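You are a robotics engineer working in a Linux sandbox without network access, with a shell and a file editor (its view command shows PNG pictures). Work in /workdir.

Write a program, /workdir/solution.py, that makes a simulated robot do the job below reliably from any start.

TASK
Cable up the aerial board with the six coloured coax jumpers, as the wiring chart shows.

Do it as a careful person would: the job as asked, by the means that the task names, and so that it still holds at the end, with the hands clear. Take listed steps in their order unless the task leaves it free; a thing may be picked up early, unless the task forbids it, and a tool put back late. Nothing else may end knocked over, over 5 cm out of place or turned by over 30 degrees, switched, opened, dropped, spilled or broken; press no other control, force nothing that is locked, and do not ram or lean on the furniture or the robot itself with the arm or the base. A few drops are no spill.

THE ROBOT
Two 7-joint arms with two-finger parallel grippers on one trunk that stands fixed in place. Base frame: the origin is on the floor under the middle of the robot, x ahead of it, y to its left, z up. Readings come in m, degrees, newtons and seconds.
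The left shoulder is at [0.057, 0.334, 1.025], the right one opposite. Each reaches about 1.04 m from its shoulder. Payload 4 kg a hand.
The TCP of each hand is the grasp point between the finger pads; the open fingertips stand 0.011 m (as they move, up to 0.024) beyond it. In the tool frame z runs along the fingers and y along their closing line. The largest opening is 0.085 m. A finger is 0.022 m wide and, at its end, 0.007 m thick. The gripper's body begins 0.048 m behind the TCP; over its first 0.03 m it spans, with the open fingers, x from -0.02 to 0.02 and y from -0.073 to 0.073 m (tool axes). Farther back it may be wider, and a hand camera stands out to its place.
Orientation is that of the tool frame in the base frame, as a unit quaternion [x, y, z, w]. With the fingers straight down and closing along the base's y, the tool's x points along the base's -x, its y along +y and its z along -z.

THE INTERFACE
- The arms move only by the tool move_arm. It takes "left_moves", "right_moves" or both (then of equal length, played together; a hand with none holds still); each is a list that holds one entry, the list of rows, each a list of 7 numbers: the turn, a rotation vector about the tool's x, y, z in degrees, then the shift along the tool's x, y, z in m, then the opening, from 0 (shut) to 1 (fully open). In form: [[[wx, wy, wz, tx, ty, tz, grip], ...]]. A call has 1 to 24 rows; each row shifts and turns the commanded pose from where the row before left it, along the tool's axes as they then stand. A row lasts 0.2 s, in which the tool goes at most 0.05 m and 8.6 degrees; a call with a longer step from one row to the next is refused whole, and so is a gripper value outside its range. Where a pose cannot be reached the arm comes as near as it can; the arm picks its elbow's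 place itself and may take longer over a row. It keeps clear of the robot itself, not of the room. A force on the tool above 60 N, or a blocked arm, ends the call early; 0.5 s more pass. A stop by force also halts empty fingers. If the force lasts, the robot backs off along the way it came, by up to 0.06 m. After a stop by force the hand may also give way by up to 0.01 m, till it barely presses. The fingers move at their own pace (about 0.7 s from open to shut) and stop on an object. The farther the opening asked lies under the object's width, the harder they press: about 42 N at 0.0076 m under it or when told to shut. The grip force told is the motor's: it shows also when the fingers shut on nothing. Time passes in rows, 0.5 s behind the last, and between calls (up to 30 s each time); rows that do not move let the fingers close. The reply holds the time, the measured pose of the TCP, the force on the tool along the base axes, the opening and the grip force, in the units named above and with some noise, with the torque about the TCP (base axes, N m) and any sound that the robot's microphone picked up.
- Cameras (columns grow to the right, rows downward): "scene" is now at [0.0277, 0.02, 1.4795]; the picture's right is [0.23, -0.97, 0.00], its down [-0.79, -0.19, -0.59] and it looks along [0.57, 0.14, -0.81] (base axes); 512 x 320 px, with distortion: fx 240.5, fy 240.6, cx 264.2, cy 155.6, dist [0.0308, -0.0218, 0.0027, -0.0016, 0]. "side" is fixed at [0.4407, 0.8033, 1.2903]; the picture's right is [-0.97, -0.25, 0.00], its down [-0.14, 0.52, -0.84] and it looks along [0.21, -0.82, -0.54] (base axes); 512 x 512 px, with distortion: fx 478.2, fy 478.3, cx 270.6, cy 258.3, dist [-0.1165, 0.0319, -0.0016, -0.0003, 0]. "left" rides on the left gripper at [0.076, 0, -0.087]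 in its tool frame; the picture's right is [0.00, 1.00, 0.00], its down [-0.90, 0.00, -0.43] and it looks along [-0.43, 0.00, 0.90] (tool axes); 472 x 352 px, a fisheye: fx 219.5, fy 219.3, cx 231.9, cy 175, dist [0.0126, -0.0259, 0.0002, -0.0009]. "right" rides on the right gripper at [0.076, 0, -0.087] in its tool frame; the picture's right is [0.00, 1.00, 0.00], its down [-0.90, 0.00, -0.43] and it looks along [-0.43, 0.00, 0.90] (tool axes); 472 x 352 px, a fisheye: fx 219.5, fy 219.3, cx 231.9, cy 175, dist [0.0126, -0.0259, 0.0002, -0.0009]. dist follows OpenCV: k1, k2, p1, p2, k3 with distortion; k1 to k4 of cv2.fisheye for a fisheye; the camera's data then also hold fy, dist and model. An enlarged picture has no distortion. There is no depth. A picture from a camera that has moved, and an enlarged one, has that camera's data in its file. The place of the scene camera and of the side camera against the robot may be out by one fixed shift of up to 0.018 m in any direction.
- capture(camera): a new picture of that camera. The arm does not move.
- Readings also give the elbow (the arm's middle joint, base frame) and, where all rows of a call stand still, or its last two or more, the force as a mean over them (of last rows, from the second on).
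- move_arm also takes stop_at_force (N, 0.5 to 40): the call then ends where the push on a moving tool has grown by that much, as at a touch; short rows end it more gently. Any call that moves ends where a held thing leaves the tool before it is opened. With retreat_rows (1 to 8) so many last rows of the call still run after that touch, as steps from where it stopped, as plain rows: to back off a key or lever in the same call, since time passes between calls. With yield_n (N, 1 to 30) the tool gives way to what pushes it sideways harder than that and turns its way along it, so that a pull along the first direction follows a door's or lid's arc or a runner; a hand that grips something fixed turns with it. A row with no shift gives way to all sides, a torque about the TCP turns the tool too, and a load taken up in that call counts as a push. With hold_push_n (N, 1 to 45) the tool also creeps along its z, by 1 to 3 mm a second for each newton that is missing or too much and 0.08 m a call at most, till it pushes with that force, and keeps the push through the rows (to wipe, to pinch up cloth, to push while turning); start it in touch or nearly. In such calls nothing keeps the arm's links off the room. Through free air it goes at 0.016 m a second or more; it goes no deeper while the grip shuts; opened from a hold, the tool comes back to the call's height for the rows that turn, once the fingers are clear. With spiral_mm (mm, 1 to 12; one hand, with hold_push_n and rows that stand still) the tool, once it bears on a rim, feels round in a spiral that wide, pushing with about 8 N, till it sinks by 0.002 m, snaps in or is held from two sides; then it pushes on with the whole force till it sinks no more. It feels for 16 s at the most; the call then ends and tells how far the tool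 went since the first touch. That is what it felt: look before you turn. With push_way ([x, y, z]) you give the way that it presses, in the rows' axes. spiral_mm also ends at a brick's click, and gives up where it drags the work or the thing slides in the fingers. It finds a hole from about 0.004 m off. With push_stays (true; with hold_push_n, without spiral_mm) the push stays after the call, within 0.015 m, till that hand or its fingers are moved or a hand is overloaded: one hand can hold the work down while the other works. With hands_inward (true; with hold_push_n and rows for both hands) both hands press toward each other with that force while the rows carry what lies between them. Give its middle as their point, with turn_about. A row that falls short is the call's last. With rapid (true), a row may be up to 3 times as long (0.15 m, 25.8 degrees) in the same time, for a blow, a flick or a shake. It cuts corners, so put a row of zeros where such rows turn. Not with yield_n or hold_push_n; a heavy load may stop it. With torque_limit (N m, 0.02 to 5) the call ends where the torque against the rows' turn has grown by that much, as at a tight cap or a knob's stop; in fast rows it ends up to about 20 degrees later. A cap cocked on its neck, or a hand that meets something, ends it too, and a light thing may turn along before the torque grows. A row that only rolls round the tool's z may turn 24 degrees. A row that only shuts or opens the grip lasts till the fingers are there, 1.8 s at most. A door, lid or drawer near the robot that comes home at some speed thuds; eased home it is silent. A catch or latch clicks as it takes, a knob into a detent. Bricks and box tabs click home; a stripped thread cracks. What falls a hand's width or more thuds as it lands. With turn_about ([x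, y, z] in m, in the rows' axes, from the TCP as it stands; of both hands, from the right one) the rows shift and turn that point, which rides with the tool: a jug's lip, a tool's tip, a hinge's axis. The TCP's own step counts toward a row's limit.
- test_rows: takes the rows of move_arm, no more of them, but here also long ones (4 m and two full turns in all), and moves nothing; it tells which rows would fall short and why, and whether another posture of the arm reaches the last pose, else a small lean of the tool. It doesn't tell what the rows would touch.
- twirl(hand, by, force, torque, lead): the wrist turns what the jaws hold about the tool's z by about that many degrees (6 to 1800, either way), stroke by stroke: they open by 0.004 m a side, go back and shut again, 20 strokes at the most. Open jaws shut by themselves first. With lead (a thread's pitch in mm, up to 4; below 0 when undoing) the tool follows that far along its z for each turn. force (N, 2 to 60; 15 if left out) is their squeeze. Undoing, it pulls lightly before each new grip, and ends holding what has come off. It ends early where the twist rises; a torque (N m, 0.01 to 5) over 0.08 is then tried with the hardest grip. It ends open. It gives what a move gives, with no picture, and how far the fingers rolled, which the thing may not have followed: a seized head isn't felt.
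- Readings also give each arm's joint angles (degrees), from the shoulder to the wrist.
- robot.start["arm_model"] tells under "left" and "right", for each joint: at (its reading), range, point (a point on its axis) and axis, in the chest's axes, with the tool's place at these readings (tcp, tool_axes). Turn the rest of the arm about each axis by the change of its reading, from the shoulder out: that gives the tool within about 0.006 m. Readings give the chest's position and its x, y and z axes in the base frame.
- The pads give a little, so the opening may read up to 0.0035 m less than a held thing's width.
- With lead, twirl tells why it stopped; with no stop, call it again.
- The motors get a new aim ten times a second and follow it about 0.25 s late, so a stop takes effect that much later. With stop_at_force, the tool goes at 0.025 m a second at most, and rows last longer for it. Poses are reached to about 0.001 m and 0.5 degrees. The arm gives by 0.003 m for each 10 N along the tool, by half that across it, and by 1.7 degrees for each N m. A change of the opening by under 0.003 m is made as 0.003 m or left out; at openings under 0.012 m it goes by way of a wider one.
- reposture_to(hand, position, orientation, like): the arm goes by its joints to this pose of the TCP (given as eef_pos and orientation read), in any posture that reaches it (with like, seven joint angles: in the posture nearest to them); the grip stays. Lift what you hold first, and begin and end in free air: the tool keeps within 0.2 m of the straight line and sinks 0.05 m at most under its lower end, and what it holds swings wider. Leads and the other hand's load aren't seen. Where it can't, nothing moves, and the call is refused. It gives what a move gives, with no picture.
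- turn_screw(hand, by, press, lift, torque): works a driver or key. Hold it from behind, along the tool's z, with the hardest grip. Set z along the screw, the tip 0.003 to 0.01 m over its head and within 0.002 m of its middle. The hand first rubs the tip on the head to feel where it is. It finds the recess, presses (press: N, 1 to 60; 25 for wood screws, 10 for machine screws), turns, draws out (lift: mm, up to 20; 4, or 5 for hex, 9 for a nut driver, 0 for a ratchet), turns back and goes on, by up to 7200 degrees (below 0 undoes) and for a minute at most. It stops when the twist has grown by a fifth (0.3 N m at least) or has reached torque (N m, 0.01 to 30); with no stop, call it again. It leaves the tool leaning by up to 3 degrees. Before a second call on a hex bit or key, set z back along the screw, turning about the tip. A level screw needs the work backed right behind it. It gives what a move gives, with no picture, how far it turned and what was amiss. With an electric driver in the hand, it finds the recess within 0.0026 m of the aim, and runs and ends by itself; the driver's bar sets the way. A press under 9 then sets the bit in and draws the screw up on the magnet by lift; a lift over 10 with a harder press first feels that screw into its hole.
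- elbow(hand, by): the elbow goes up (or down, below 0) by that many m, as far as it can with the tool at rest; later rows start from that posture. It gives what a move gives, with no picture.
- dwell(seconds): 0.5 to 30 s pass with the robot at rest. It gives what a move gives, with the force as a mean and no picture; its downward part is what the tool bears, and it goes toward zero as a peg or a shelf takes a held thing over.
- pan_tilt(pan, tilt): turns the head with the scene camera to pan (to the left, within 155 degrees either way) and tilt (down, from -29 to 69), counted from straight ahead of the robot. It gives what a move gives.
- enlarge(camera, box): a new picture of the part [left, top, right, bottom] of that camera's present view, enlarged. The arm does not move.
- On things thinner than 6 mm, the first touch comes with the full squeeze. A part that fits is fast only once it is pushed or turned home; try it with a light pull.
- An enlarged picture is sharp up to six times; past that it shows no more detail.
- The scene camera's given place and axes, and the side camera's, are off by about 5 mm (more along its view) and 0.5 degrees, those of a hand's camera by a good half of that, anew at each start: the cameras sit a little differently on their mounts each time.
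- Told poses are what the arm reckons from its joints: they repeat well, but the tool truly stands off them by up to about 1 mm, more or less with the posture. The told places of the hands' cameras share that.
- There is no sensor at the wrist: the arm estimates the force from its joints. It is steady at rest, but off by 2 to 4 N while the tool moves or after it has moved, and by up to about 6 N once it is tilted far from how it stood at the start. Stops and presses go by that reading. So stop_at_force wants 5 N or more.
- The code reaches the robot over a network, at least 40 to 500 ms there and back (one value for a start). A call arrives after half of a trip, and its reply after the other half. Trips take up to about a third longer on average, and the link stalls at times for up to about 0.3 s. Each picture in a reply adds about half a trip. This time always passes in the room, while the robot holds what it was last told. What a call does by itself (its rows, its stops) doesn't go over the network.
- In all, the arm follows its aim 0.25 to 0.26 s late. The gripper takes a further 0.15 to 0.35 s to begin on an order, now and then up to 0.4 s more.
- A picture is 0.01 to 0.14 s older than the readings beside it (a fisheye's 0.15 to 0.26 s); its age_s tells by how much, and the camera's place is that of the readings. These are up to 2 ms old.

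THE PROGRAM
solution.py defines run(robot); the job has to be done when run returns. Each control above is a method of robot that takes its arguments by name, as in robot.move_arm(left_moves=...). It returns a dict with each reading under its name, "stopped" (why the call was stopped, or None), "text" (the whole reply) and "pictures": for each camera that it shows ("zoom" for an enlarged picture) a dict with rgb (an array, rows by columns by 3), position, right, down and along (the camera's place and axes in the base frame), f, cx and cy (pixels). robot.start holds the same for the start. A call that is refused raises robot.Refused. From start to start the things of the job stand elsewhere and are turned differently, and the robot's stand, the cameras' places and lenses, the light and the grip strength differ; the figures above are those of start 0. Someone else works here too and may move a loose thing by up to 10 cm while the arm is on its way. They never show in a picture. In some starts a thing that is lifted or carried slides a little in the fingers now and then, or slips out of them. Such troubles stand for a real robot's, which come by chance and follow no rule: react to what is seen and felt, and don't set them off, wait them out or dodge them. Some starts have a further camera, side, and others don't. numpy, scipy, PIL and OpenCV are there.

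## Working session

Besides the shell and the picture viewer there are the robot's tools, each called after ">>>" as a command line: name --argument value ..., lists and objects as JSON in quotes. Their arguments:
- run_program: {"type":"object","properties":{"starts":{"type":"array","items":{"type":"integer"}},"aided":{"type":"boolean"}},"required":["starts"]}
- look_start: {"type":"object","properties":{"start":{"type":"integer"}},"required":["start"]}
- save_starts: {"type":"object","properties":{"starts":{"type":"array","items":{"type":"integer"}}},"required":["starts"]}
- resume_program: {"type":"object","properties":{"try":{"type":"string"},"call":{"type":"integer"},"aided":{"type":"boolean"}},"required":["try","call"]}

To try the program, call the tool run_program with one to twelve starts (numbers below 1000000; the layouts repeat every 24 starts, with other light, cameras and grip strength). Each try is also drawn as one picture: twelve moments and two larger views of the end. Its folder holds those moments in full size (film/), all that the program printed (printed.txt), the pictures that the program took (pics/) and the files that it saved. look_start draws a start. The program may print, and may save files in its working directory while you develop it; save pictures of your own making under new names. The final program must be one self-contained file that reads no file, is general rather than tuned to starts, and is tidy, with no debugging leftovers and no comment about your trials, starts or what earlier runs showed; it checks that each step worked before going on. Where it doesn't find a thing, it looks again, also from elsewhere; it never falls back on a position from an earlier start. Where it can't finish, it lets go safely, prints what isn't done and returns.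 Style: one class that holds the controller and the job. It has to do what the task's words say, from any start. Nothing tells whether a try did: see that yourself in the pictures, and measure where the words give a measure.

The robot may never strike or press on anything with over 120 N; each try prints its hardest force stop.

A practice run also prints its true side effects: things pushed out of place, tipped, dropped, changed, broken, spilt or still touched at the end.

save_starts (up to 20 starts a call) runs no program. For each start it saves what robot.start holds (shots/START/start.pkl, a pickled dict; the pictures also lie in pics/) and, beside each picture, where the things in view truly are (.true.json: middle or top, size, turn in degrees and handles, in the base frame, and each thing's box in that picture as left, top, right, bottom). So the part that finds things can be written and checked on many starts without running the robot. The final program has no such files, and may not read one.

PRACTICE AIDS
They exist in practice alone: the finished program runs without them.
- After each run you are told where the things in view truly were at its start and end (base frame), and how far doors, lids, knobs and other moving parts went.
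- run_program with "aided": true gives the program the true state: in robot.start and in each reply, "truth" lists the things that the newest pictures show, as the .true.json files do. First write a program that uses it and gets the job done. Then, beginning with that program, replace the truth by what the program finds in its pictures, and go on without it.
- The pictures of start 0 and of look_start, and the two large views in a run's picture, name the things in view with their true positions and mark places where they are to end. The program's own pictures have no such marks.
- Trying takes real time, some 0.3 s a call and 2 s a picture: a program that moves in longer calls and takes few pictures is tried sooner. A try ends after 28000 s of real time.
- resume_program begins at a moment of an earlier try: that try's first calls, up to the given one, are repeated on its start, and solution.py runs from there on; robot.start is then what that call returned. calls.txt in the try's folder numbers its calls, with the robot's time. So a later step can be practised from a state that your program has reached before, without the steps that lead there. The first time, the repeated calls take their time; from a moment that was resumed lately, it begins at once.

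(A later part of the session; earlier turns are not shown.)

```bash
cd /workdir && sed -n 1,420p src/e_job.py
```

```text
class Cabler:
    """The robot's controller and the job. A step that fails raises RuntimeError."""

    def __init__(self, robot):
        self.robot = robot
        self.now = robot.start
        self.lens = {name: dict(robot.start["pictures"][name], size=robot.start["pictures"][name]["rgb"].shape[1::-1])
                     for name in ("scene", "left", "right")}
        self.errors = {name: np.zeros(13) for name in self.lens}
        self.mount = {}
        for hand in SIDE:
            (position, axes), camera = self.pose(hand), self.as_view(hand, self.lens[hand])
            self.mount[hand] = (axes.T @ (camera.position - position), camera.axes @ axes)
        self.opening = {hand: FULL_GAP for hand in SIDE}
        self.held = {hand: None for hand in SIDE}
        self.board = None
        self.board_top = None
        self.tray = []
        self.seated = set()
        self.popped = False
        self.colour = None
        self.mirages = []
        self.mishaps = []

    # ------------------------------------------------------------ moving

    def joints(self, hand):
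        return np.array(self.now[hand + "_joint angles"])

    def pose(self, hand):
        axes = Rotation.from_quat(self.now[hand + "_orientation"]).as_matrix()
        return true_pose(hand, self.joints(hand), self.errors[hand][6:], self.now[hand + "_eef_pos"], axes)

    def act(self, control, **arguments):
        """Calls a control that gives readings."""
        self.now = getattr(self.robot, control)(**arguments)
        self.popped |= self.heard("pop")
        if self.now["stopped"] and "stop_at_force" not in arguments:
            raise RuntimeError(f"{control} was stopped: {self.now['stopped']}")

    def heard(self, sound):
        return sound in str(self.now.get("heard"))

    def shift(self, goals, speed=0.16, rest=0, **options):
        """Shifts the aim of each hand by what lies between its pose and its goal, on an eased straight line."""
        legs = {}
        for hand, (position, axes) in goals.items():
            here, frame = self.pose(hand)
            legs[hand] = (frame.T @ (position - here), Rotation.from_matrix(frame.T @ axes).as_rotvec())
        count = int(1 + max(max(np.linalg.norm(way) / (0.2 * speed), np.degrees(np.linalg.norm(spin)) / 5.5)
                            for way, spin in legs.values()))
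        t = np.linspace(0, 1, count + 1)
        done = 3 * t ** 2 - 2 * t ** 3
        rows = {}
        for hand, (way, spin) in legs.items():
            part = np.diff(done)[:, None]
            steps = np.hstack([np.degrees(spin) * part, Rotation.from_rotvec(-spin * done[:-1, None]).apply(way) * part])
            rows[hand + "_moves"] = [[*row, self.opening[hand] / FULL_GAP] for row in steps.tolist() + [[0] * 6] * rest]
        for first in range(0, count + rest, 24):
            self.act("move_arm", **{name: [r[first:first + 24]] for name, r in rows.items()}, **options)
            if self.now["stopped"]:
                break

    def miss(self, goals):
        """How far the hands stand from their goals; a turn counts with a lever of 5 cm."""
        return max(np.linalg.norm(self.pose(hand)[0] - position)
                   + 0.05 * Rotation.from_matrix(self.pose(hand)[1].T @ axes).magnitude()
                   for hand, (position, axes) in goals.items())

    def move(self, goals, within=0.004, speed=0.16, rest=0):
        """Moves hands through free air to {hand: (position, axes)}."""
        for _ in range(3):
            self.shift(goals, speed, rest)
            if self.miss(goals) < within:
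                return
        if self.miss(goals) > max(2 * within, 0.006):
            raise RuntimeError("a hand fell short of its goal")

    def reposture(self, hand, pose, joints):
        """Goes by the joints to a pose; False if the arm finds no way."""
        try:
            self.act("reposture_to", hand=hand, position=pose[0].tolist(), like=joints.tolist(),
                     orientation=Rotation.from_matrix(pose[1]).as_quat().tolist())
        except self.robot.Refused:
            return False
        return True

    def travel(self, hand, pose):
        """Takes a hand to a pose high above the table, in a comfortable posture; with a jumper, in stages."""
        choices = [joints for _, joints in postures(hand, *pose)]
        if not choices:
            raise RuntimeError(f"the {hand} arm cannot reach its goal")
        if not self.held[hand] and any(self.reposture(hand, pose, joints) for joints in choices[:6]):
            return
        present = self.joints(hand)
        for joints in np.linspace(present, choices[0], 2 + int(np.abs(choices[0] - present).max() / 75))[1:]:
            if not self.reposture(hand, tool_pose(hand, joints), joints):
                self.move({hand: tool_pose(hand, joints)}, 0.02, speed=0.1)

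    def grip(self, hand, opening):
        """Opens or shuts the fingers and gives the gap that they reach."""
        self.opening[hand] = opening
        self.act("move_arm", **{hand + "_moves": [[[0] * 6 + [opening / FULL_GAP]] * 3]})
        return self.now[hand + "_finger_gap"]

    def park(self, hand):
        """Takes a hand up and out to its side, clear of the board and of the scene camera's view."""
        position, axes = self.pose(hand)
        if position[2] < ALOFT_Z - 0.02:
            self.move({hand: aloft(hand, position, axes, ALOFT_Z)}, 0.02)
        place = np.array([0.47, 0.42 * SIDE[hand], 1.12])
        if np.linalg.norm(position - place) > 0.02:
            choices = [turn(UP, -SIDE[hand] * heading) @ leaning(-90 * SIDE[hand], 0) for heading in (0, 90, 180)]
            roll = self.joints(hand)[6]
            axes = min(choices, key=lambda a: abs(postures(hand, place, a)[0][1][6] - roll))
            self.travel(hand, (place, axes))

    def park_both(self):
        for hand in sorted(SIDE, key=lambda hand: -self.pose(hand)[0][2]):
            self.park(hand)

    def dislike(self, positions, axes, reach):
        """A cost for tool poses that are like those in which a step has failed."""
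        return sum(10 * np.exp(-(Rotation.from_matrix(frame.T @ axes).magnitude() / 0.35) ** 2
                               - ((positions - place) ** 2).sum(1) / reach ** 2) for place, frame in self.mishaps)

    # ------------------------------------------------------------ looking

    def as_view(self, camera, picture):
        return Record(camera=camera, joints=self.joints(camera) if camera in SIDE else None, rgb=picture["rgb"],
                      position=np.array(picture["position"]), f=picture["f"],
                      axes=np.array([picture[k] for k in ("right", "down", "along")]),
                      centre=np.array([picture["cx"], picture["cy"]]))

    def raw_look(self, camera, point, width):
        """An enlarged picture of so many metres round a point, with the camera's place as it is told."""
        lens = self.lens[camera]
        if camera == "scene":
            eye, frame = lens["position"], self.as_view(camera, lens).axes
        else:
            position, axes = self.pose(camera)
            eye, frame = position + axes @ self.mount[camera][0], self.mount[camera][1] @ axes.T
        ray = frame @ (point - eye)
        off = np.arctan2(np.hypot(*ray[:2]), ray[2])
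        pixel = lens["f"] * unit(ray[:2]) * (np.tan(off) if camera == "scene" else off) + [lens["cx"], lens["cy"]]
        size = np.array(lens["size"])
        half = lens["f"] * width / 2 / (ray[2] if camera == "scene" else np.linalg.norm(ray))
        half = np.minimum(half * (size / size[0] if camera == "scene" else 1), size / 2)
        pixel = np.clip(pixel, half, size - half)
        reply = self.robot.enlarge(camera=camera, box=[int(round(v)) for v in (*(pixel - half), *(pixel + half))])
        return self.as_view(camera, reply["pictures"]["zoom"])

    def look(self, camera, point, width):
        return corrected(self.raw_look(camera, point, width), self.errors[camera])

    def hover(self, hand, point, axes, distance):
        """Takes a hand to where its camera looks at a point from a distance; False if that is out of reach."""
        offset, frame = self.mount[hand]
        position = point - axes @ (distance * frame[2] + offset)
        if not postures(hand, position, axes):
            return False
        self.travel(hand, (position, axes))
        self.act("dwell", seconds=0.5)
        return True

    def look_past_fingers(self, hand, point, width):
        return without_fingers(self.look(hand, point, width), *self.pose(hand), self.now[hand + "_finger_gap"])

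    def table_tiles(self):
        """The middles of six scene pictures that cover the table within the arms' reach."""
        y = 0.03 if self.board is None else self.board[1] + 0.02
        return [np.array([x, y + dy, TABLE_Z]) for x in (0.57, 0.82) for dy in (0.31, 0.0, -0.31)]

    # ------------------------------------------------------------ the board

    def survey(self, pan):
        """Finds the board and the tray, and sets the cameras and the arms right by the board's sockets."""
        self.errors = {name: np.zeros(13) for name in self.lens}
        self.park_both()
        self.act("pan_tilt", pan=pan, tilt=47)
        self.lens["scene"].update(self.robot.capture(camera="scene")["pictures"]["scene"])
        tiles = [self.raw_look("scene", tile, 0.42) for tile in self.table_tiles()]
        guess = np.array([0.65, 0.03, TABLE_Z + SOCKET_HEIGHT, 0])
        self.board, fit = match_board(tiles, guess, (0.17, 0.22), np.arange(-30, 30.5))
        if fit < 3.5:
            raise RuntimeError("the aerial board was not found")
        middle, close = socket_places(self.board).mean(0), []
        for hand, side in SIDE.items():
            for axes in (leaning(0, 30), leaning(-60 * side, 30) @ HALF_TURN, leaning(-35 * side, 8),
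                         leaning(-90 * side, 12), leaning(-75 * side, 38)):
                if self.hover(hand, middle, axes, 0.27):
                    close.append(self.raw_look(hand, middle, 0.33))
            self.park(hand)
        guesses = [match_board([view], self.board, (0.04, 0.04), np.arange(-2, 2.5))[0] for view in close]
        self.adjust(tiles + close, [self.board] * len(tiles) + guesses, 0.005)
        self.adjust(tiles + close, [self.board] * len(tiles + close), 0.002)
        view = self.look("scene", middle, 0.46)
        if len(spot_mouths(view, socket_places(self.board), 0.003)) < 8:
            raise RuntimeError("the aerial board has moved")
        self.board_top = top_view(view, self.board)
        self.tray = self.tray_boxes([corrected(view, self.errors["scene"]) for view in tiles])

    def adjust(self, views, guesses, reach):
        """Fits the board's pose and the errors of cameras and arms to the socket mouths in all views."""
        seen = []
        for view, guess in zip(views, guesses):
            mouths = spot_mouths(corrected(view, self.errors[view.camera]), socket_places(guess), reach)
            if mouths:
                seen.append((view, list(mouths), np.array(list(mouths.values()))))

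        def unpack(x):
            return x[:4], dict(zip(self.errors, x[4:].reshape(-1, 13)))

        def misfits(board, errors):
            return [(project(corrected(view, errors[view.camera]), socket_places(board)[index]) - pixels)
                    * pixel_size(view, socket_places(board).mean(0)) / MM for view, index, pixels in seen]

        def residuals(x):
            board, errors = unpack(x)
            priors = [error * np.repeat([25, 60], [6, 7]) for error in errors.values()]
            return np.concatenate([m.ravel() for m in misfits(board, errors)] + priors)

        start = np.concatenate([self.board, *self.errors.values()])
        board, errors = unpack(least_squares(residuals, start, loss="soft_l1", f_scale=0.4,
                                             x_scale=[MM] * 3 + [0.3] + [MM] * 39).x)
        for camera in errors:
            good = [(np.hypot(*m.T) < 1).sum() for m, s in zip(misfits(board, errors), seen) if s[0].camera == camera]
            if sum(good) < (8 if camera == "scene" else 16):
                raise RuntimeError(f"the {camera} camera saw too few sockets")
        self.board, self.errors = board, errors

    def follow_board(self, cameras):
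        """Looks whether the board still lies where it did, and notes its new place if not."""
        places = socket_places(self.board)
        likeness, board = max((match_top(self.look(camera, places.mean(0), 0.6), self.board_top, self.board)
                               for camera in cameras), key=lambda match: match[0])
        if likeness > 0.33 and np.linalg.norm(socket_places(board) - places, axis=1).max() > 0.005:
            self.board = board

    def socket(self, name):
        return socket_places(self.board)[list(SOCKETS).index(name)]

    def table_z(self):
        return self.board[2] - SOCKET_HEIGHT

    def fixtures(self):
        """Boxes round the base plate, the two rows of modules and the tray."""
        spans = [((-67, 137), (-188, 161), -30), ((-53, 14), (-172, 157), -8), ((60, 135), (-181, 154), -8)]
        return [box(self.board[:3] + turn(UP, self.board[3]) @ [np.mean(x), np.mean(y), top - 50] * MM, self.board[3],
                    np.array([np.ptp(x) / 2, np.ptp(y) / 2, 50]) * MM) for x, y, top in spans] + self.tray

    def over_board(self, point):
        return clearance(np.append(point[:2], self.table_z())[None], self.fixtures()[:1]) < 0.01

    def tray_boxes(self, views):
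        """The blue tray: the ground on which both its foot and its rim lie within its outline."""
        step, rim, inside = 2 * MM, 0.047, []
        for height in (0, rim):
            grid = plane_grid(np.array([0.75, 0.1, self.table_z() + height]), level(0), level(90), (0.35, 0.6), step)
            blue = np.any([(sample(colour_maps(v.rgb, "blue")[0], project(v, grid)) > 0.3)
                           & in_picture(v, project(v, grid)) for v in views], 0).astype(np.uint8)
            blobs, _ = cv2.findContours(cv2.dilate(blue, np.ones((2, 2))), cv2.RETR_EXTERNAL, cv2.CHAIN_APPROX_SIMPLE)
            if not blobs:
                return []
            inside.append(cv2.fillConvexPoly(0 * blue, cv2.convexHull(max(blobs, key=cv2.contourArea)), 1))
        ground = grid[(inside[0] & inside[1]) > 0]
        if len(ground) * step ** 2 < 0.012:
            return []
        middle, size, heading = cv2.minAreaRect(ground[:, :2].astype(np.float32))
        return [box([*middle, self.table_z()], heading, [size[0] / 2, size[1] / 2, rim])]

    def cable_boxes(self):
        """The room that the jumpers on the board take up."""
        ends = [(self.socket(back), self.socket(front)) for back, front, _ in WIRING.values() if back in self.seated]
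        return [box((a + b) / 2, heading_of(a - b), [np.linalg.norm(a - b) / 2 + 0.01, 0.012, 0.12]) for a, b in ends]

    # ------------------------------------------------------------ picking a jumper up

    def lying_plugs(self, view, middle, half, count, least, expected=()):
        """Plugs of the present colour that lie on the table round a point, or where they are expected."""
        middle = np.append(middle[:2], self.table_z() + BODY_R * MM)
        guesses = plug_candidates(view, self.colour, middle, level(0), level(90), half,
                                  level(np.arange(0.0, 360, 10)), count)
        plugs = [fit_plug([view], self.colour, guess, 2 * MM * level(np.array([0, 90])), 0.1 * UP, blurs=(0.8, 0.4))
                 for guess in [*expected, *(guess for guess in guesses if guess.score > least - 0.05)]]
        return [plug for plug in plugs if plug.score > least]

    def table_views(self, near):
        """Each tile of the table with a view of it, from the scene camera or, near, from a hand's."""
        if not near:
            return [(tile, self.look("scene", tile, 0.42)) for tile in self.table_tiles()]
        views = []
        for hand, side in SIDE.items():
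            for tile in sorted(self.table_tiles(), key=lambda tile: -side * tile[1])[:4]:
                if self.hover(hand, tile, leaning(heading_of(tile - shoulder(hand)), 10), 0.42):
                    views.append((tile, self.look_past_fingers(hand, tile, 0.42)))
            self.park(hand)
        return views

    def search_table(self):
        """Both plugs of the present jumper, without those that a close look has not borne out."""
        for near in (False, True):
            plugs = [plug for tile, view in self.table_views(near)
                     for plug in self.lying_plugs(view, tile, (0.17, 0.2), 5, LEAST_FIT[self.colour])
                     if clearance(plug.middle[None], self.fixtures()) > 0
                     and all(np.linalg.norm(plug.middle - mirage) > 0.015 for mirage in self.mirages)]
            if plugs:
                return distinct(plugs)[:2]
        self.mirages = []
        raise RuntimeError("the jumper was not found")

    def plan_grasp(self, plugs, others, hands, like=None):
        """The best way for one of the hands to take one of the lying plugs."""
        best = None
        for plug in plugs:
            positions, axes, openings, widths, awkward = lying_grasps(plug)
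            outline = gripper_points(0) + openings[:, None, None] * (gripper_points(1) - gripper_points(0))
            points = positions[:, None] + outline @ axes.transpose(0, 2, 1)
            way = points[:, None] - np.array([0, 0.025, 0.05])[:, None, None] * axes[:, None, None, :, 2]
            loose = [b for p in others if np.linalg.norm(p.middle - plug.middle) > 0.012 for b in plug_boxes(p)]
            room = np.minimum(clearance(way, self.fixtures()).min(1), points[:, 18:, 2].min(1) - self.table_z())
            awkward = (awkward + self.dislike(positions, axes, 0.03) + np.maximum(0.010 - room, 0) / 0.002
                       + np.maximum(0.006 - clearance(way, self.cable_boxes()).min(1), 0) / 0.002
                       + np.maximum(0.003 - clearance(points, loose), 0) / 0.0004)
            if like is not None:
                awkward = awkward + np.degrees(Rotation.from_matrix(like.T @ axes).magnitude()) / 10
            for hand in hands:
                reach = np.maximum(*(stretch(hand, positions - d * axes[:, :, 2], axes) for d in (0, 0.05)))
                costs = awkward + np.maximum(reach - 0.70, 0) / 0.015 + np.where((room > 0.002) & (reach < 0.729), 0, np.inf)
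                for k in np.argsort(costs)[:80]:
                    cost = costs[k] + min([c for c, _ in postures(hand, positions[k], axes[k])], default=np.inf)
                    if cost < (best.cost if best else np.inf):
                        best = Record(cost=cost, hand=hand, plug=plug, pose=(positions[k], axes[k]),
                                      opening=openings[k], width=widths[k])
        if best is None:
            raise RuntimeError("no hand can get at the jumper")
        return best

    def pick_up(self):
        """Takes the present jumper off the table by one plug."""
        self.park_both()
        self.follow_board(["scene"])
        plugs = self.search_table()
        grasp = self.plan_grasp(plugs, plugs, SIDE)
        hand = grasp.hand
        self.grip(hand, NARROW_GAP)
        self.travel(hand, aloft(hand, *backed(grasp.pose, 0.05), ALOFT_Z))
        for _ in range(3):
            self.move({hand: backed(grasp.pose, 0.05)}, rest=2)
            expected = grasp.plug
            near = self.lying_plugs(self.look(hand, expected.middle, 0.13), expected.middle, 0.035, 4, 0.24, [expected])
            if not near:
                self.mirages.append(expected.middle)
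                raise RuntimeError("the plug no longer lies where it was seen")
            plug = max(near, key=lambda p: p.score + 0.05 * p.axis @ expected.axis
                       - 5 * np.linalg.norm(p.middle - expected.middle))
            grasp = self.plan_grasp([plug], distinct(near + plugs), [hand], grasp.pose[1])
            if self.miss({hand: backed(grasp.pose, 0.05)}) < 0.015:
                break
        self.grip(hand, grasp.opening)
        self.move({hand: backed(grasp.pose, 0.018)}, 0.0015)
        self.shift({hand: (grasp.pose[0] - 0.002 * UP, grasp.pose[1])}, stop_at_force=20)
        if self.miss({hand: grasp.pose}) > 0.005:
            raise RuntimeError("the fingers met something on their way to the plug")
        self.take(hand, grasp.plug, grasp.width)
        self.move({hand: backed(self.pose(hand), 0.04)}, speed=0.08)
        self.move({hand: aloft(hand, *self.pose(hand), CARRY_Z)}, 0.01, speed=0.11)

    def take(self, hand, plug, width=PLUG_WIDTH):
        """Shuts the fingers on a plug or its cable, and notes where the plug lies from them."""
        position, axes = self.pose(hand)
        opening = self.opening[hand]
        if abs(self.grip(hand, 0.0) - width) > 0.003:
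            self.grip(hand, opening)
            raise RuntimeError("the fingers did not shut on the jumper")
        flat = np.array([1.0, 0.0, 1.0])
        self.held[hand] = Record(middle=flat * (axes.T @ (plug.middle - position)),
                                 axis=unit(flat * (axes.T @ plug.axis)), firm=False)

    # ------------------------------------------------------------ from hand to hand

    def heading(self, hand):
        """Where a hand's fingers lean when it plugs: from the side at the back row, from the front otherwise."""
        return self.board[3] - (80 * SIDE[hand] if hand == WIRING[self.colour][2] else 0)

    def held_plug(self, hand):
        position, axes = self.pose(hand)
        return Record(middle=position + axes @ self.held[hand].middle, axis=axes @ self.held[hand].axis)

    def tip_down(self, hand, lean):
        """The axes of a hand that leans along its heading, rolled so that its plug points down rather than up."""
        return leaning(self.heading(hand), lean) @ (HALF_TURN if self.held[hand].axis[0] < 0 else np.eye(3))

    def hanging_pose(self, hand):
        """The pose in which a hand lets its jumper's other plug hang at the station."""
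        held = self.held[hand]
        axes = self.tip_down(hand, 35 if held.axis[0] > 0 else 45)
        drop = np.interp((axes @ held.axis)[2], [-1, -0.7, 0], [0.175, 0.2, 0.235])
        return pose_for(STATION + drop * UP - 0.07 * level(self.heading(hand)), axes, held.middle)

    def hanging_plug(self, hand, expected, half):
        """The plug that hangs round a point, or None. The holder's camera helps if it is on the underside."""
        cameras = [hand, OTHER[hand]] if self.held[OTHER[hand]].axis[0] > 0 else [hand]
        views = [self.look_past_fingers(camera, expected, 2 * half + 0.06) for camera in cameras]
        plug = find_hanging(views, self.colour, expected, half)
        return plug if plug.score > 0.34 else None

    def plan_take(self, hand, plug, holder):
        """The best way to take a hanging plug, clear of its cable and of the other hand at the pose holder."""
        positions, axes, awkward = hanging_grasps(plug, self.heading(hand))
        points = positions[:, None] + gripper_points(WIDE_GAP) @ axes.transpose(0, 2, 1)
        way = points[:, None] - np.array([0, 0.025, 0.05])[:, None, None] * axes[:, None, None, :, 2]
        room = clearance(way, gripper_boxes(*holder)).min(1)
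        top = np.append(0.7 * plug.middle[:2] + 0.3 * holder[0][:2], holder[0][2] + 0.02)
        cable = np.linspace(plug.middle - 0.06 * plug.axis, top, 10)
        slack = clearance((cable - positions[:, None]) @ axes, gripper_boxes(np.zeros(3), np.eye(3))[1:])
        reach = stretch(hand, positions, axes)
        change = np.degrees(Rotation.from_matrix(self.pose(hand)[1].T @ axes).magnitude())
```

```bash
cd /workdir && sed -n 420,900p src/e_job.py
```

```text
        change = np.degrees(Rotation.from_matrix(self.pose(hand)[1].T @ axes).magnitude())
        costs = (awkward + change / 10 + self.dislike(positions, axes, 0.08) + (np.maximum(0.02 - slack, 0) / 0.005) ** 2
                 + (np.maximum(0.03 - room, 0) + np.maximum(reach - 0.70, 0)) / 0.003
                 + np.where((room > 0.012) & (reach < 0.72), 0, np.inf))
        return Record(cost=costs.min(), pose=(positions[costs.argmin()], axes[costs.argmin()]))

    def present(self, hand, plug):
        """Turns the holder round its hanging plug, if that makes the plug's slant easier for a hand to take."""
        holder = OTHER[hand]
        position, axes = self.pose(holder)
        ways = []
        for yaw in (0, -20, 25, 50, 70):
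            spin = turn(UP, -SIDE[holder] * yaw)
            pose = (plug.middle + spin @ (position - plug.middle), spin @ axes)
            turned = Record(middle=plug.middle, axis=spin @ plug.axis)
            if not yaw or stretch(holder, *pose) < 0.71:
                ways.append((self.plan_take(hand, turned, pose).cost + (yaw != 0) * (1.5 + abs(yaw) / 30), yaw, pose, turned))
        _, yaw, pose, turned = min(ways, key=lambda way: way[0])
        if yaw:
            self.move({holder: pose}, 0.006, speed=0.08)
        return turned

    def take_hanging(self, hand):
        """Takes the plug that hangs from the other hand, in the grip for plugging."""
        holder = OTHER[hand]
        pose = self.hanging_pose(holder)
        if self.miss({holder: pose}) > 0.02:
            self.park(hand)
            self.travel(holder, pose)
        upright, ahead = leaning(self.heading(hand), 45), level(self.heading(hand))
        self.grip(hand, WIDE_GAP)
        self.travel(hand, pose_for(STATION - 0.13 * ahead + 0.05 * UP, upright))
        for aside, up, half in ((0, 0.05, 0.06), (0.05, 0.08, 0.085), (-0.05, 0.02, 0.085), (0, -0.01, 0.085)):
            self.move({hand: pose_for(STATION - 0.12 * ahead + aside * upright[:, 1] + up * UP, upright)}, rest=2)
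            plug = self.hanging_plug(hand, STATION, half)
            if plug:
                break
        else:
            raise RuntimeError("the hanging plug was not found")
        plug = self.present(hand, plug)
        for _ in range(4):
            take = self.plan_take(hand, plug, self.pose(holder))
            if np.isinf(take.cost):
                raise RuntimeError("the plug hangs too close to the other hand")
            self.move({hand: backed(take.pose, 0.05)}, 0.006, speed=0.12, rest=2)
            before, plug = plug, self.hanging_plug(hand, plug.middle, 0.035)
            if plug is None:
                raise RuntimeError("the hanging plug was lost from sight")
            if np.linalg.norm(plug.middle - before.middle) < 0.006 and angle(plug.axis, before.axis) < 10:
                break
        axes = self.pose(hand)[1]
        for _ in range(3):
            self.move({hand: pose_for(plug.middle, axes)}, 0.002, speed=0.05, rest=2)
            before, plug = plug, follow_plug(self.look(hand, plug.middle, 0.09), self.colour, plug)
            if plug.score < 0.3:
                plug = self.hanging_plug(hand, before.middle, 0.025) or before
            if np.linalg.norm(plug.middle - before.middle) < 0.003:
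                break
        self.take(hand, plug)
        self.check_grip(hand)

    def check_grip(self, hand):
        """Measures how the plug lies in a hand, and whether that grip will do for plugging."""
        position, axes = self.pose(hand)
        plug = self.held_plug(hand)
        plug = fit_held(self.look(hand, plug.middle, 0.07), self.colour, plug, axes)
        middle, axis = axes.T @ (plug.middle - position), axes.T @ plug.axis
        corner = np.array([0.011, 0, PAD_END]) - middle
        firm = (plug.score > 0.17 and angle(axis, GRIP_AXIS) < 13 and min(corner[0], corner[2]) > -0.001
                and 0.002 < corner @ axis < 0.011 and np.linalg.norm(np.cross(corner, axis)) < 0.007)
        self.held[hand] = Record(middle=middle, axis=axis, firm=bool(firm))

    def hand_over(self, giver):
        """Lowers the giver's plug ahead of the other hand's, tip down, and leaves it hanging from that hand."""
        keeper = OTHER[giver]
        top, ahead = self.hanging_pose(keeper), level(self.heading(keeper))
        kept = top[0] + top[1] @ self.held[keeper].middle
        axes = self.tip_down(giver, np.clip(angle(self.held[giver].axis, UP), 35, 60))
        way = [(0.07, kept + 0.12 * unit(ahead - level(self.heading(giver))) - 0.09 * UP),
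               (0.0, kept + 0.1 * ahead - 0.11 * UP), (0.0, STATION + 0.1 * (UP + axes @ self.held[giver].axis))]
        below = self.held_plug(giver).middle[2] < self.held_plug(keeper).middle[2] - 0.1
        for lower, place in way[2 * below:]:
            self.move({keeper: (top[0] - lower * UP, top[1]), giver: pose_for(place, axes, self.held[giver].middle)},
                      0.01, speed=0.1)
        self.held[giver] = None
        self.grip(giver, WIDE_GAP)
        self.move({giver: pose_for(STATION - 0.15 * level(self.heading(giver)) + 0.02 * UP, axes)}, 0.01)

    # ------------------------------------------------------------ plugging

    def over(self, hand, mouth, height):
        """The pose that holds a hand's plug upright, so high above where it is seated."""
        axes = aligned(leaning(self.heading(hand), 45), self.held[hand].axis, -UP)
        return pose_for(mouth + (SEATED + height) * UP, axes, self.held[hand].middle)

    def waiting_place(self):
        """Where the front plug waits while the back one is worked on: a little short of its own socket."""
        back, front = (self.socket(name) for name in WIRING[self.colour][:2])
        return back + 0.12 * unit(front - back - 0.04 * level(self.board[3]))

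    def carry_to_board(self):
        """Brings both plugs level with each other, and then down over their sockets."""
        back, _, back_hand = WIRING[self.colour]
        places = {back_hand: self.socket(back), OTHER[back_hand]: self.waiting_place()}
        if abs(np.subtract(*(self.held_plug(hand).middle[2] for hand in SIDE))) > 0.07:
            middle = np.mean(list(places.values()), 0)
            self.move({hand: self.over(hand, STATION + place - middle, 0.04) for hand, place in places.items()},
                      0.01, speed=0.1)
        for heights in ((0.18, 0.2), (0.06, 0.1)):
            self.move({hand: self.over(hand, place, height) for (hand, place), height in zip(places.items(), heights)},
                      0.006, speed=0.11, rest=2)

    def find_mouth(self, hand, name):
        """Takes a hand's plug over a socket and gives the place of its mouth, as the hand's camera shows it."""
        for hidden in (False, True):
            mouth = self.socket(name)
            self.move({hand: self.over(hand, mouth, 0.06)}, speed=0.1, rest=2)
            view = self.look(hand, mouth, 0.07)
            for pixel in spot_mouths(view, [mouth], 0.007).values():
                ray = np.append((pixel - view.centre) / view.f, 1) @ view.axes
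                return view.position + ray * (mouth[2] - view.position[2]) / ray[2]
            if not hidden:
                self.raise_hands()
                self.follow_board(["scene", *SIDE])
                if all(self.held.values()):
                    self.carry_to_board()
        return mouth

    def plug_in(self, hand, name):
        """Seats the held plug in a socket and lets go."""
        mouth = self.find_mouth(hand, name)
        if not any(self.insert(hand, mouth) for _ in range(2)):
            self.held[hand].firm = False
            raise RuntimeError(f"the plug did not click into {name}")
        self.seated.add(name)
        self.held[hand] = None
        self.grip(hand, NARROW_GAP)
        self.withdraw(hand)

    def insert(self, hand, mouth):
        """Measures the grip and presses at one spot after another, till the plug enters. True if it is then fast."""
        self.move({hand: self.over(hand, mouth, 0.025)}, speed=0.08, rest=2)
        self.check_grip(hand)
        if not self.held[hand].firm:
            raise RuntimeError("the plug has shifted in the fingers")
        ahead = level(self.heading(hand))
        for forth, aside in ((0, 0), (-1.8, 0), (1.8, 0), (0, 1.6), (0, -1.6), (-3.6, 0), (3.6, 0)):
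            spot = mouth + MM * (forth * ahead + aside * np.cross(UP, ahead))
            self.move({hand: self.over(hand, spot, 0.013)}, 0.0007, speed=0.05)
            entered, fast = self.press(hand, mouth)
            if entered:
                return fast
        return False

    def press(self, hand, mouth):
        """Presses in stages, harder only while the plug sinks, and tries it with a light pull once it clicks.

        The arm is a spring: the push grows with how far its aim lies below the hand, and it would
        drive the hand away from the shoulder. So the aim also gives way sideways.
        Tells whether the plug has entered the socket, and whether it is fast.
        """
        start = aim = self.pose(hand)[0]
        free = np.array(self.now[hand + "_force"])
        inward, give = level(heading_of(shoulder(hand) - start)), np.zeros(3)
        for count, (stage, highest) in enumerate(PRESS_STAGES):
            way = give - stage * UP + (count > 0) * 0.18 * stage * inward
            self.nudge(hand, way)
            aim = aim + way
            height = self.held_plug(hand).middle[2] - mouth[2] - SEATED
            if self.heard("snap"):
                way = self.pose(hand)[0] + 0.0025 * UP - aim
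                self.nudge(hand, way)
                aim = aim + way
                if not self.heard("pop"):
                    return True, True
                self.popped = False
                break
            if height > highest:
                break
            give = np.clip(0.5 * MM * (self.now[hand + "_force"] - free) * [1, 1, 0], -0.002, 0.002)
        self.nudge(hand, start - aim)
        return count > 1, False

    def nudge(self, hand, way):
        position, axes = self.pose(hand)
        self.shift({hand: (position + way, axes)}, speed=0.02)

    def withdraw(self, hand):
        """Draws an empty hand back along its fingers, and then level till no cable can lean on it."""
        position, axes = backed(self.pose(hand), 0.06)
        if stretch(hand, position, axes) < 0.72:
            self.shift({hand: (position, axes)}, speed=0.08)
        if axes[2, 2] > -0.92:
            self.shift({hand: (self.pose(hand)[0] - 0.11 * level(heading_of(axes[:, 2])), axes)}, speed=0.12)

    def unplug(self, hand, name):
        """Draws the present jumper's seated plug again, so that its other plug can be taken anew."""
        other = OTHER[hand]
        if self.held[other]:
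            self.move({other: pose_for(self.waiting_place() + 0.11 * UP, self.pose(other)[1], self.held[other].middle)})
        else:
            self.park(other)
        plug = Record(middle=self.socket(name) + SEATED * UP, axis=-UP)
        pose = pose_for(plug.middle, leaning(self.heading(hand), 45))
        outside = backed((pose[0] - 0.11 * level(self.heading(hand)), pose[1]), 0.06)
        self.grip(hand, NARROW_GAP)
        if self.miss({hand: outside}) > 0.03:
            self.park(hand)
            self.travel(hand, aloft(hand, *outside, ALOFT_Z))
            self.move({hand: outside}, 0.01)
        self.move({hand: backed(pose, 0.06)}, speed=0.1)
        self.move({hand: pose}, 0.002, speed=0.04)
        self.take(hand, plug)
        self.seated.discard(name)
        self.nudge(hand, 0.05 * UP)
        self.popped = False
        self.check_grip(hand)
        self.raise_hands()

    def inspect(self):
        """Looks the board over from both sides: a socket whose mouth shows has lost its plug."""
        self.park_both()
        self.follow_board(["scene"])
        places = socket_places(self.board)
        for hand, side in SIDE.items():
            if self.hover(hand, places.mean(0), leaning(-60 * side, 10), 0.36):
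                for name in sorted(self.seated):
                    if spot_mouths(self.look(hand, self.socket(name), 0.08), [self.socket(name)], 0.004):
                        self.seated.discard(name)
            self.park(hand)
        self.popped = False

    # ------------------------------------------------------------ the job

    def feel_grips(self):
        """Notes which plugs have slid in the fingers or out of them, and opens the hands that are empty."""
        for hand in SIDE:
            gap = self.now[hand + "_finger_gap"]
            if self.held[hand] and gap < 0.0015:
                self.held[hand] = None
                self.grip(hand, NARROW_GAP)
            elif self.held[hand] and gap < PLUG_WIDTH - 0.003:
                self.held[hand].firm = False

    def raise_hands(self):
        """Takes the hands straight up from the work, as far as the jumper allows."""
        holders = [hand for hand in SIDE if self.held[hand]]
        for hand in SIDE:
            if hand not in holders:
                if self.over_board(self.pose(hand)[0]):
                    self.withdraw(hand)
                self.shift({hand: aloft(hand, *self.pose(hand), ALOFT_Z)})
        if holders:
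            tethered = WIRING[self.colour][0] in self.seated
            height = self.board[2] + 0.09 if tethered else ALOFT_Z if len(holders) == 2 else CARRY_Z
            rise = height - min(self.pose(hand)[0][2] for hand in holders)
            if rise > 0.01:
                self.shift({hand: aloft(hand, *self.pose(hand), self.pose(hand)[0][2] + rise) for hand in holders}, 0.1)

    def recover(self):
        """After a failed step: notes where it failed and what the hands still hold, and takes them up."""
        self.mishaps += [self.pose(hand) for hand in SIDE if not self.held[hand]]
        self.act("dwell", seconds=0.5)
        self.feel_grips()
        self.raise_hands()

    def next_step(self):
        """Does what the present jumper needs next, as it lies, hangs or is held."""
        back, front, back_hand = WIRING[self.colour]
        self.feel_grips()
        holders = [hand for hand in SIDE if self.held[hand]]
        loose = [hand for hand in holders if not self.held[hand].firm]
        if front in self.seated:
            self.unplug(OTHER[back_hand], front)
        elif back in self.seated:
            if holders and not loose:
                self.plug_in(OTHER[back_hand], front)
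            else:
                self.unplug(back_hand, back)
        elif not holders:
            self.pick_up()
        elif len(holders) == 1:
            self.take_hanging(OTHER[holders[0]])
        elif loose:
            self.hand_over(min(loose, key=lambda hand: self.held_plug(hand).middle[2]))
        else:
            self.carry_to_board()
            self.plug_in(back_hand, back)

    def let_go(self):
        """Leaves a held jumper hanging from its seated plug, or else lays it on the table beside the board."""
        self.feel_grips()
        if all(self.held.values()):
            self.hand_over(min(SIDE, key=lambda hand: self.held_plug(hand).middle[2]))
        for hand, side in SIDE.items():
            if self.held[hand] and WIRING[self.colour][0] not in self.seated:
                self.park(OTHER[hand])
                spot = socket_places(self.board).mean(0) + 0.245 * level(self.board[3] + 90 * side)
                axes = leaning(-90 * side, 10)
                self.travel(hand, (np.append(spot[:2] + [0.08, 0], CARRY_Z), axes))
                self.move({hand: (np.append(spot[:2], self.table_z() + 0.06), axes)}, 0.01, speed=0.1)
            self.held[hand] = None
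            self.grip(hand, NARROW_GAP)
        self.raise_hands()

    def attempt(self, step, *arguments):
        """Runs a step and tells whether it worked."""
        try:
            step(*arguments)
        except (RuntimeError, self.robot.Refused) as trouble:
            print(f"{self.colour + ' jumper' if self.colour else 'Looking round'}: {trouble}")
            return False
        return True

    def connected(self, colour):
        return self.seated.issuperset(WIRING[colour][:2])

    def connect(self, colour):
        """Works on a jumper till both its plugs are seated, or gives it up."""
        self.colour, self.mirages, self.mishaps = colour, [], []
        failures = 0
        for _ in range(24):
            failures = 0 if self.attempt(self.next_step) else failures + 1
            if failures:
                self.attempt(self.recover)
            if failures % 3 == 2 and not all(self.held.values()) and self.seated.isdisjoint(WIRING[colour]):
                self.attempt(self.let_go)
            if self.connected(colour) and self.popped:
                self.attempt(self.inspect)
            if self.connected(colour):
                return
        self.attempt(self.let_go)

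    def run(self):
        if any(self.attempt(self.survey, pan) for pan in (0, 8, -8)):
            for colour in 2 * list(WIRING):
                if not self.connected(colour):
                    self.connect(colour)
        self.attempt(self.park_both)
        for colour, (back, front, _) in WIRING.items():
            if not self.connected(colour):
                print(f"Not done: the {colour} jumper from {back} to {front}.")


def run(robot):
    Cabler(robot).run()
```

```bash
cd /workdir && cp -r src dev/src_033 && ls runs | tail -8 && ls runs/033_start8 | grep -v "^v_\|^o_\|^s_" && ls runs/033_start8/film | head -20
```

```text
030_start8
031_start11
032_start1
032_start8
033_start1
033_start10
033_start2
033_start8
calls.txt
chart.pkl
film
film.png
log.txt
p_0116.jpg
p_0131.jpg
p_0202.jpg
p_0215.jpg
p_0286.jpg
p_0301.jpg
p_0370.jpg
p_0439.jpg
p_0511.jpg
p_0529.jpg
p_0599.jpg
p_0612.jpg
pics
printed.txt
solution.py
00_0s.png
01_43s.png
02_80s.png
03_120s.png
04_176s.png
05_220s.png
06_315s.png
07_392s.png
08_544s.png
09_748s.png
10_832s.png
11_944s.png
```

```bash
cd /workdir && python dev/mont.py /tmp/m.jpg 2 800 runs/033_start8/p_0612.jpg $(ls runs/033_start2/p_*.jpg | tail -1) $(ls runs/033_start10/p_*.jpg | tail -1) $(ls runs/033_start1/p_*.jpg | tail -1); cat dev/mont.py
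```

```text
import sys,cv2,numpy as np
out=sys.argv[1]; cols=int(sys.argv[2]); S=int(sys.argv[3]); fs=sys.argv[4:]
ims=[]
for f in fs:
    im=cv2.imread(f); k=S/max(im.shape[:2]); im=cv2.resize(im,None,fx=k,fy=k,interpolation=cv2.INTER_CUBIC if k>1 else cv2.INTER_AREA)
    cv2.putText(im,f.split('/')[-1][:-4],(4,16),0,0.5,(0,0,255),1); ims.append(im)
H=max(i.shape[0] for i in ims); W=max(i.shape[1] for i in ims)
ims=[cv2.copyMakeBorder(i,0,H-i.shape[0],0,W-i.shape[1],0) for i in ims]
while len(ims)%cols: ims.append(np.zeros_like(ims[0]))
cv2.imwrite(out,np.vstack([np.hstack(ims[r:r+cols]) for r in range(0,len(ims),cols)]))
```

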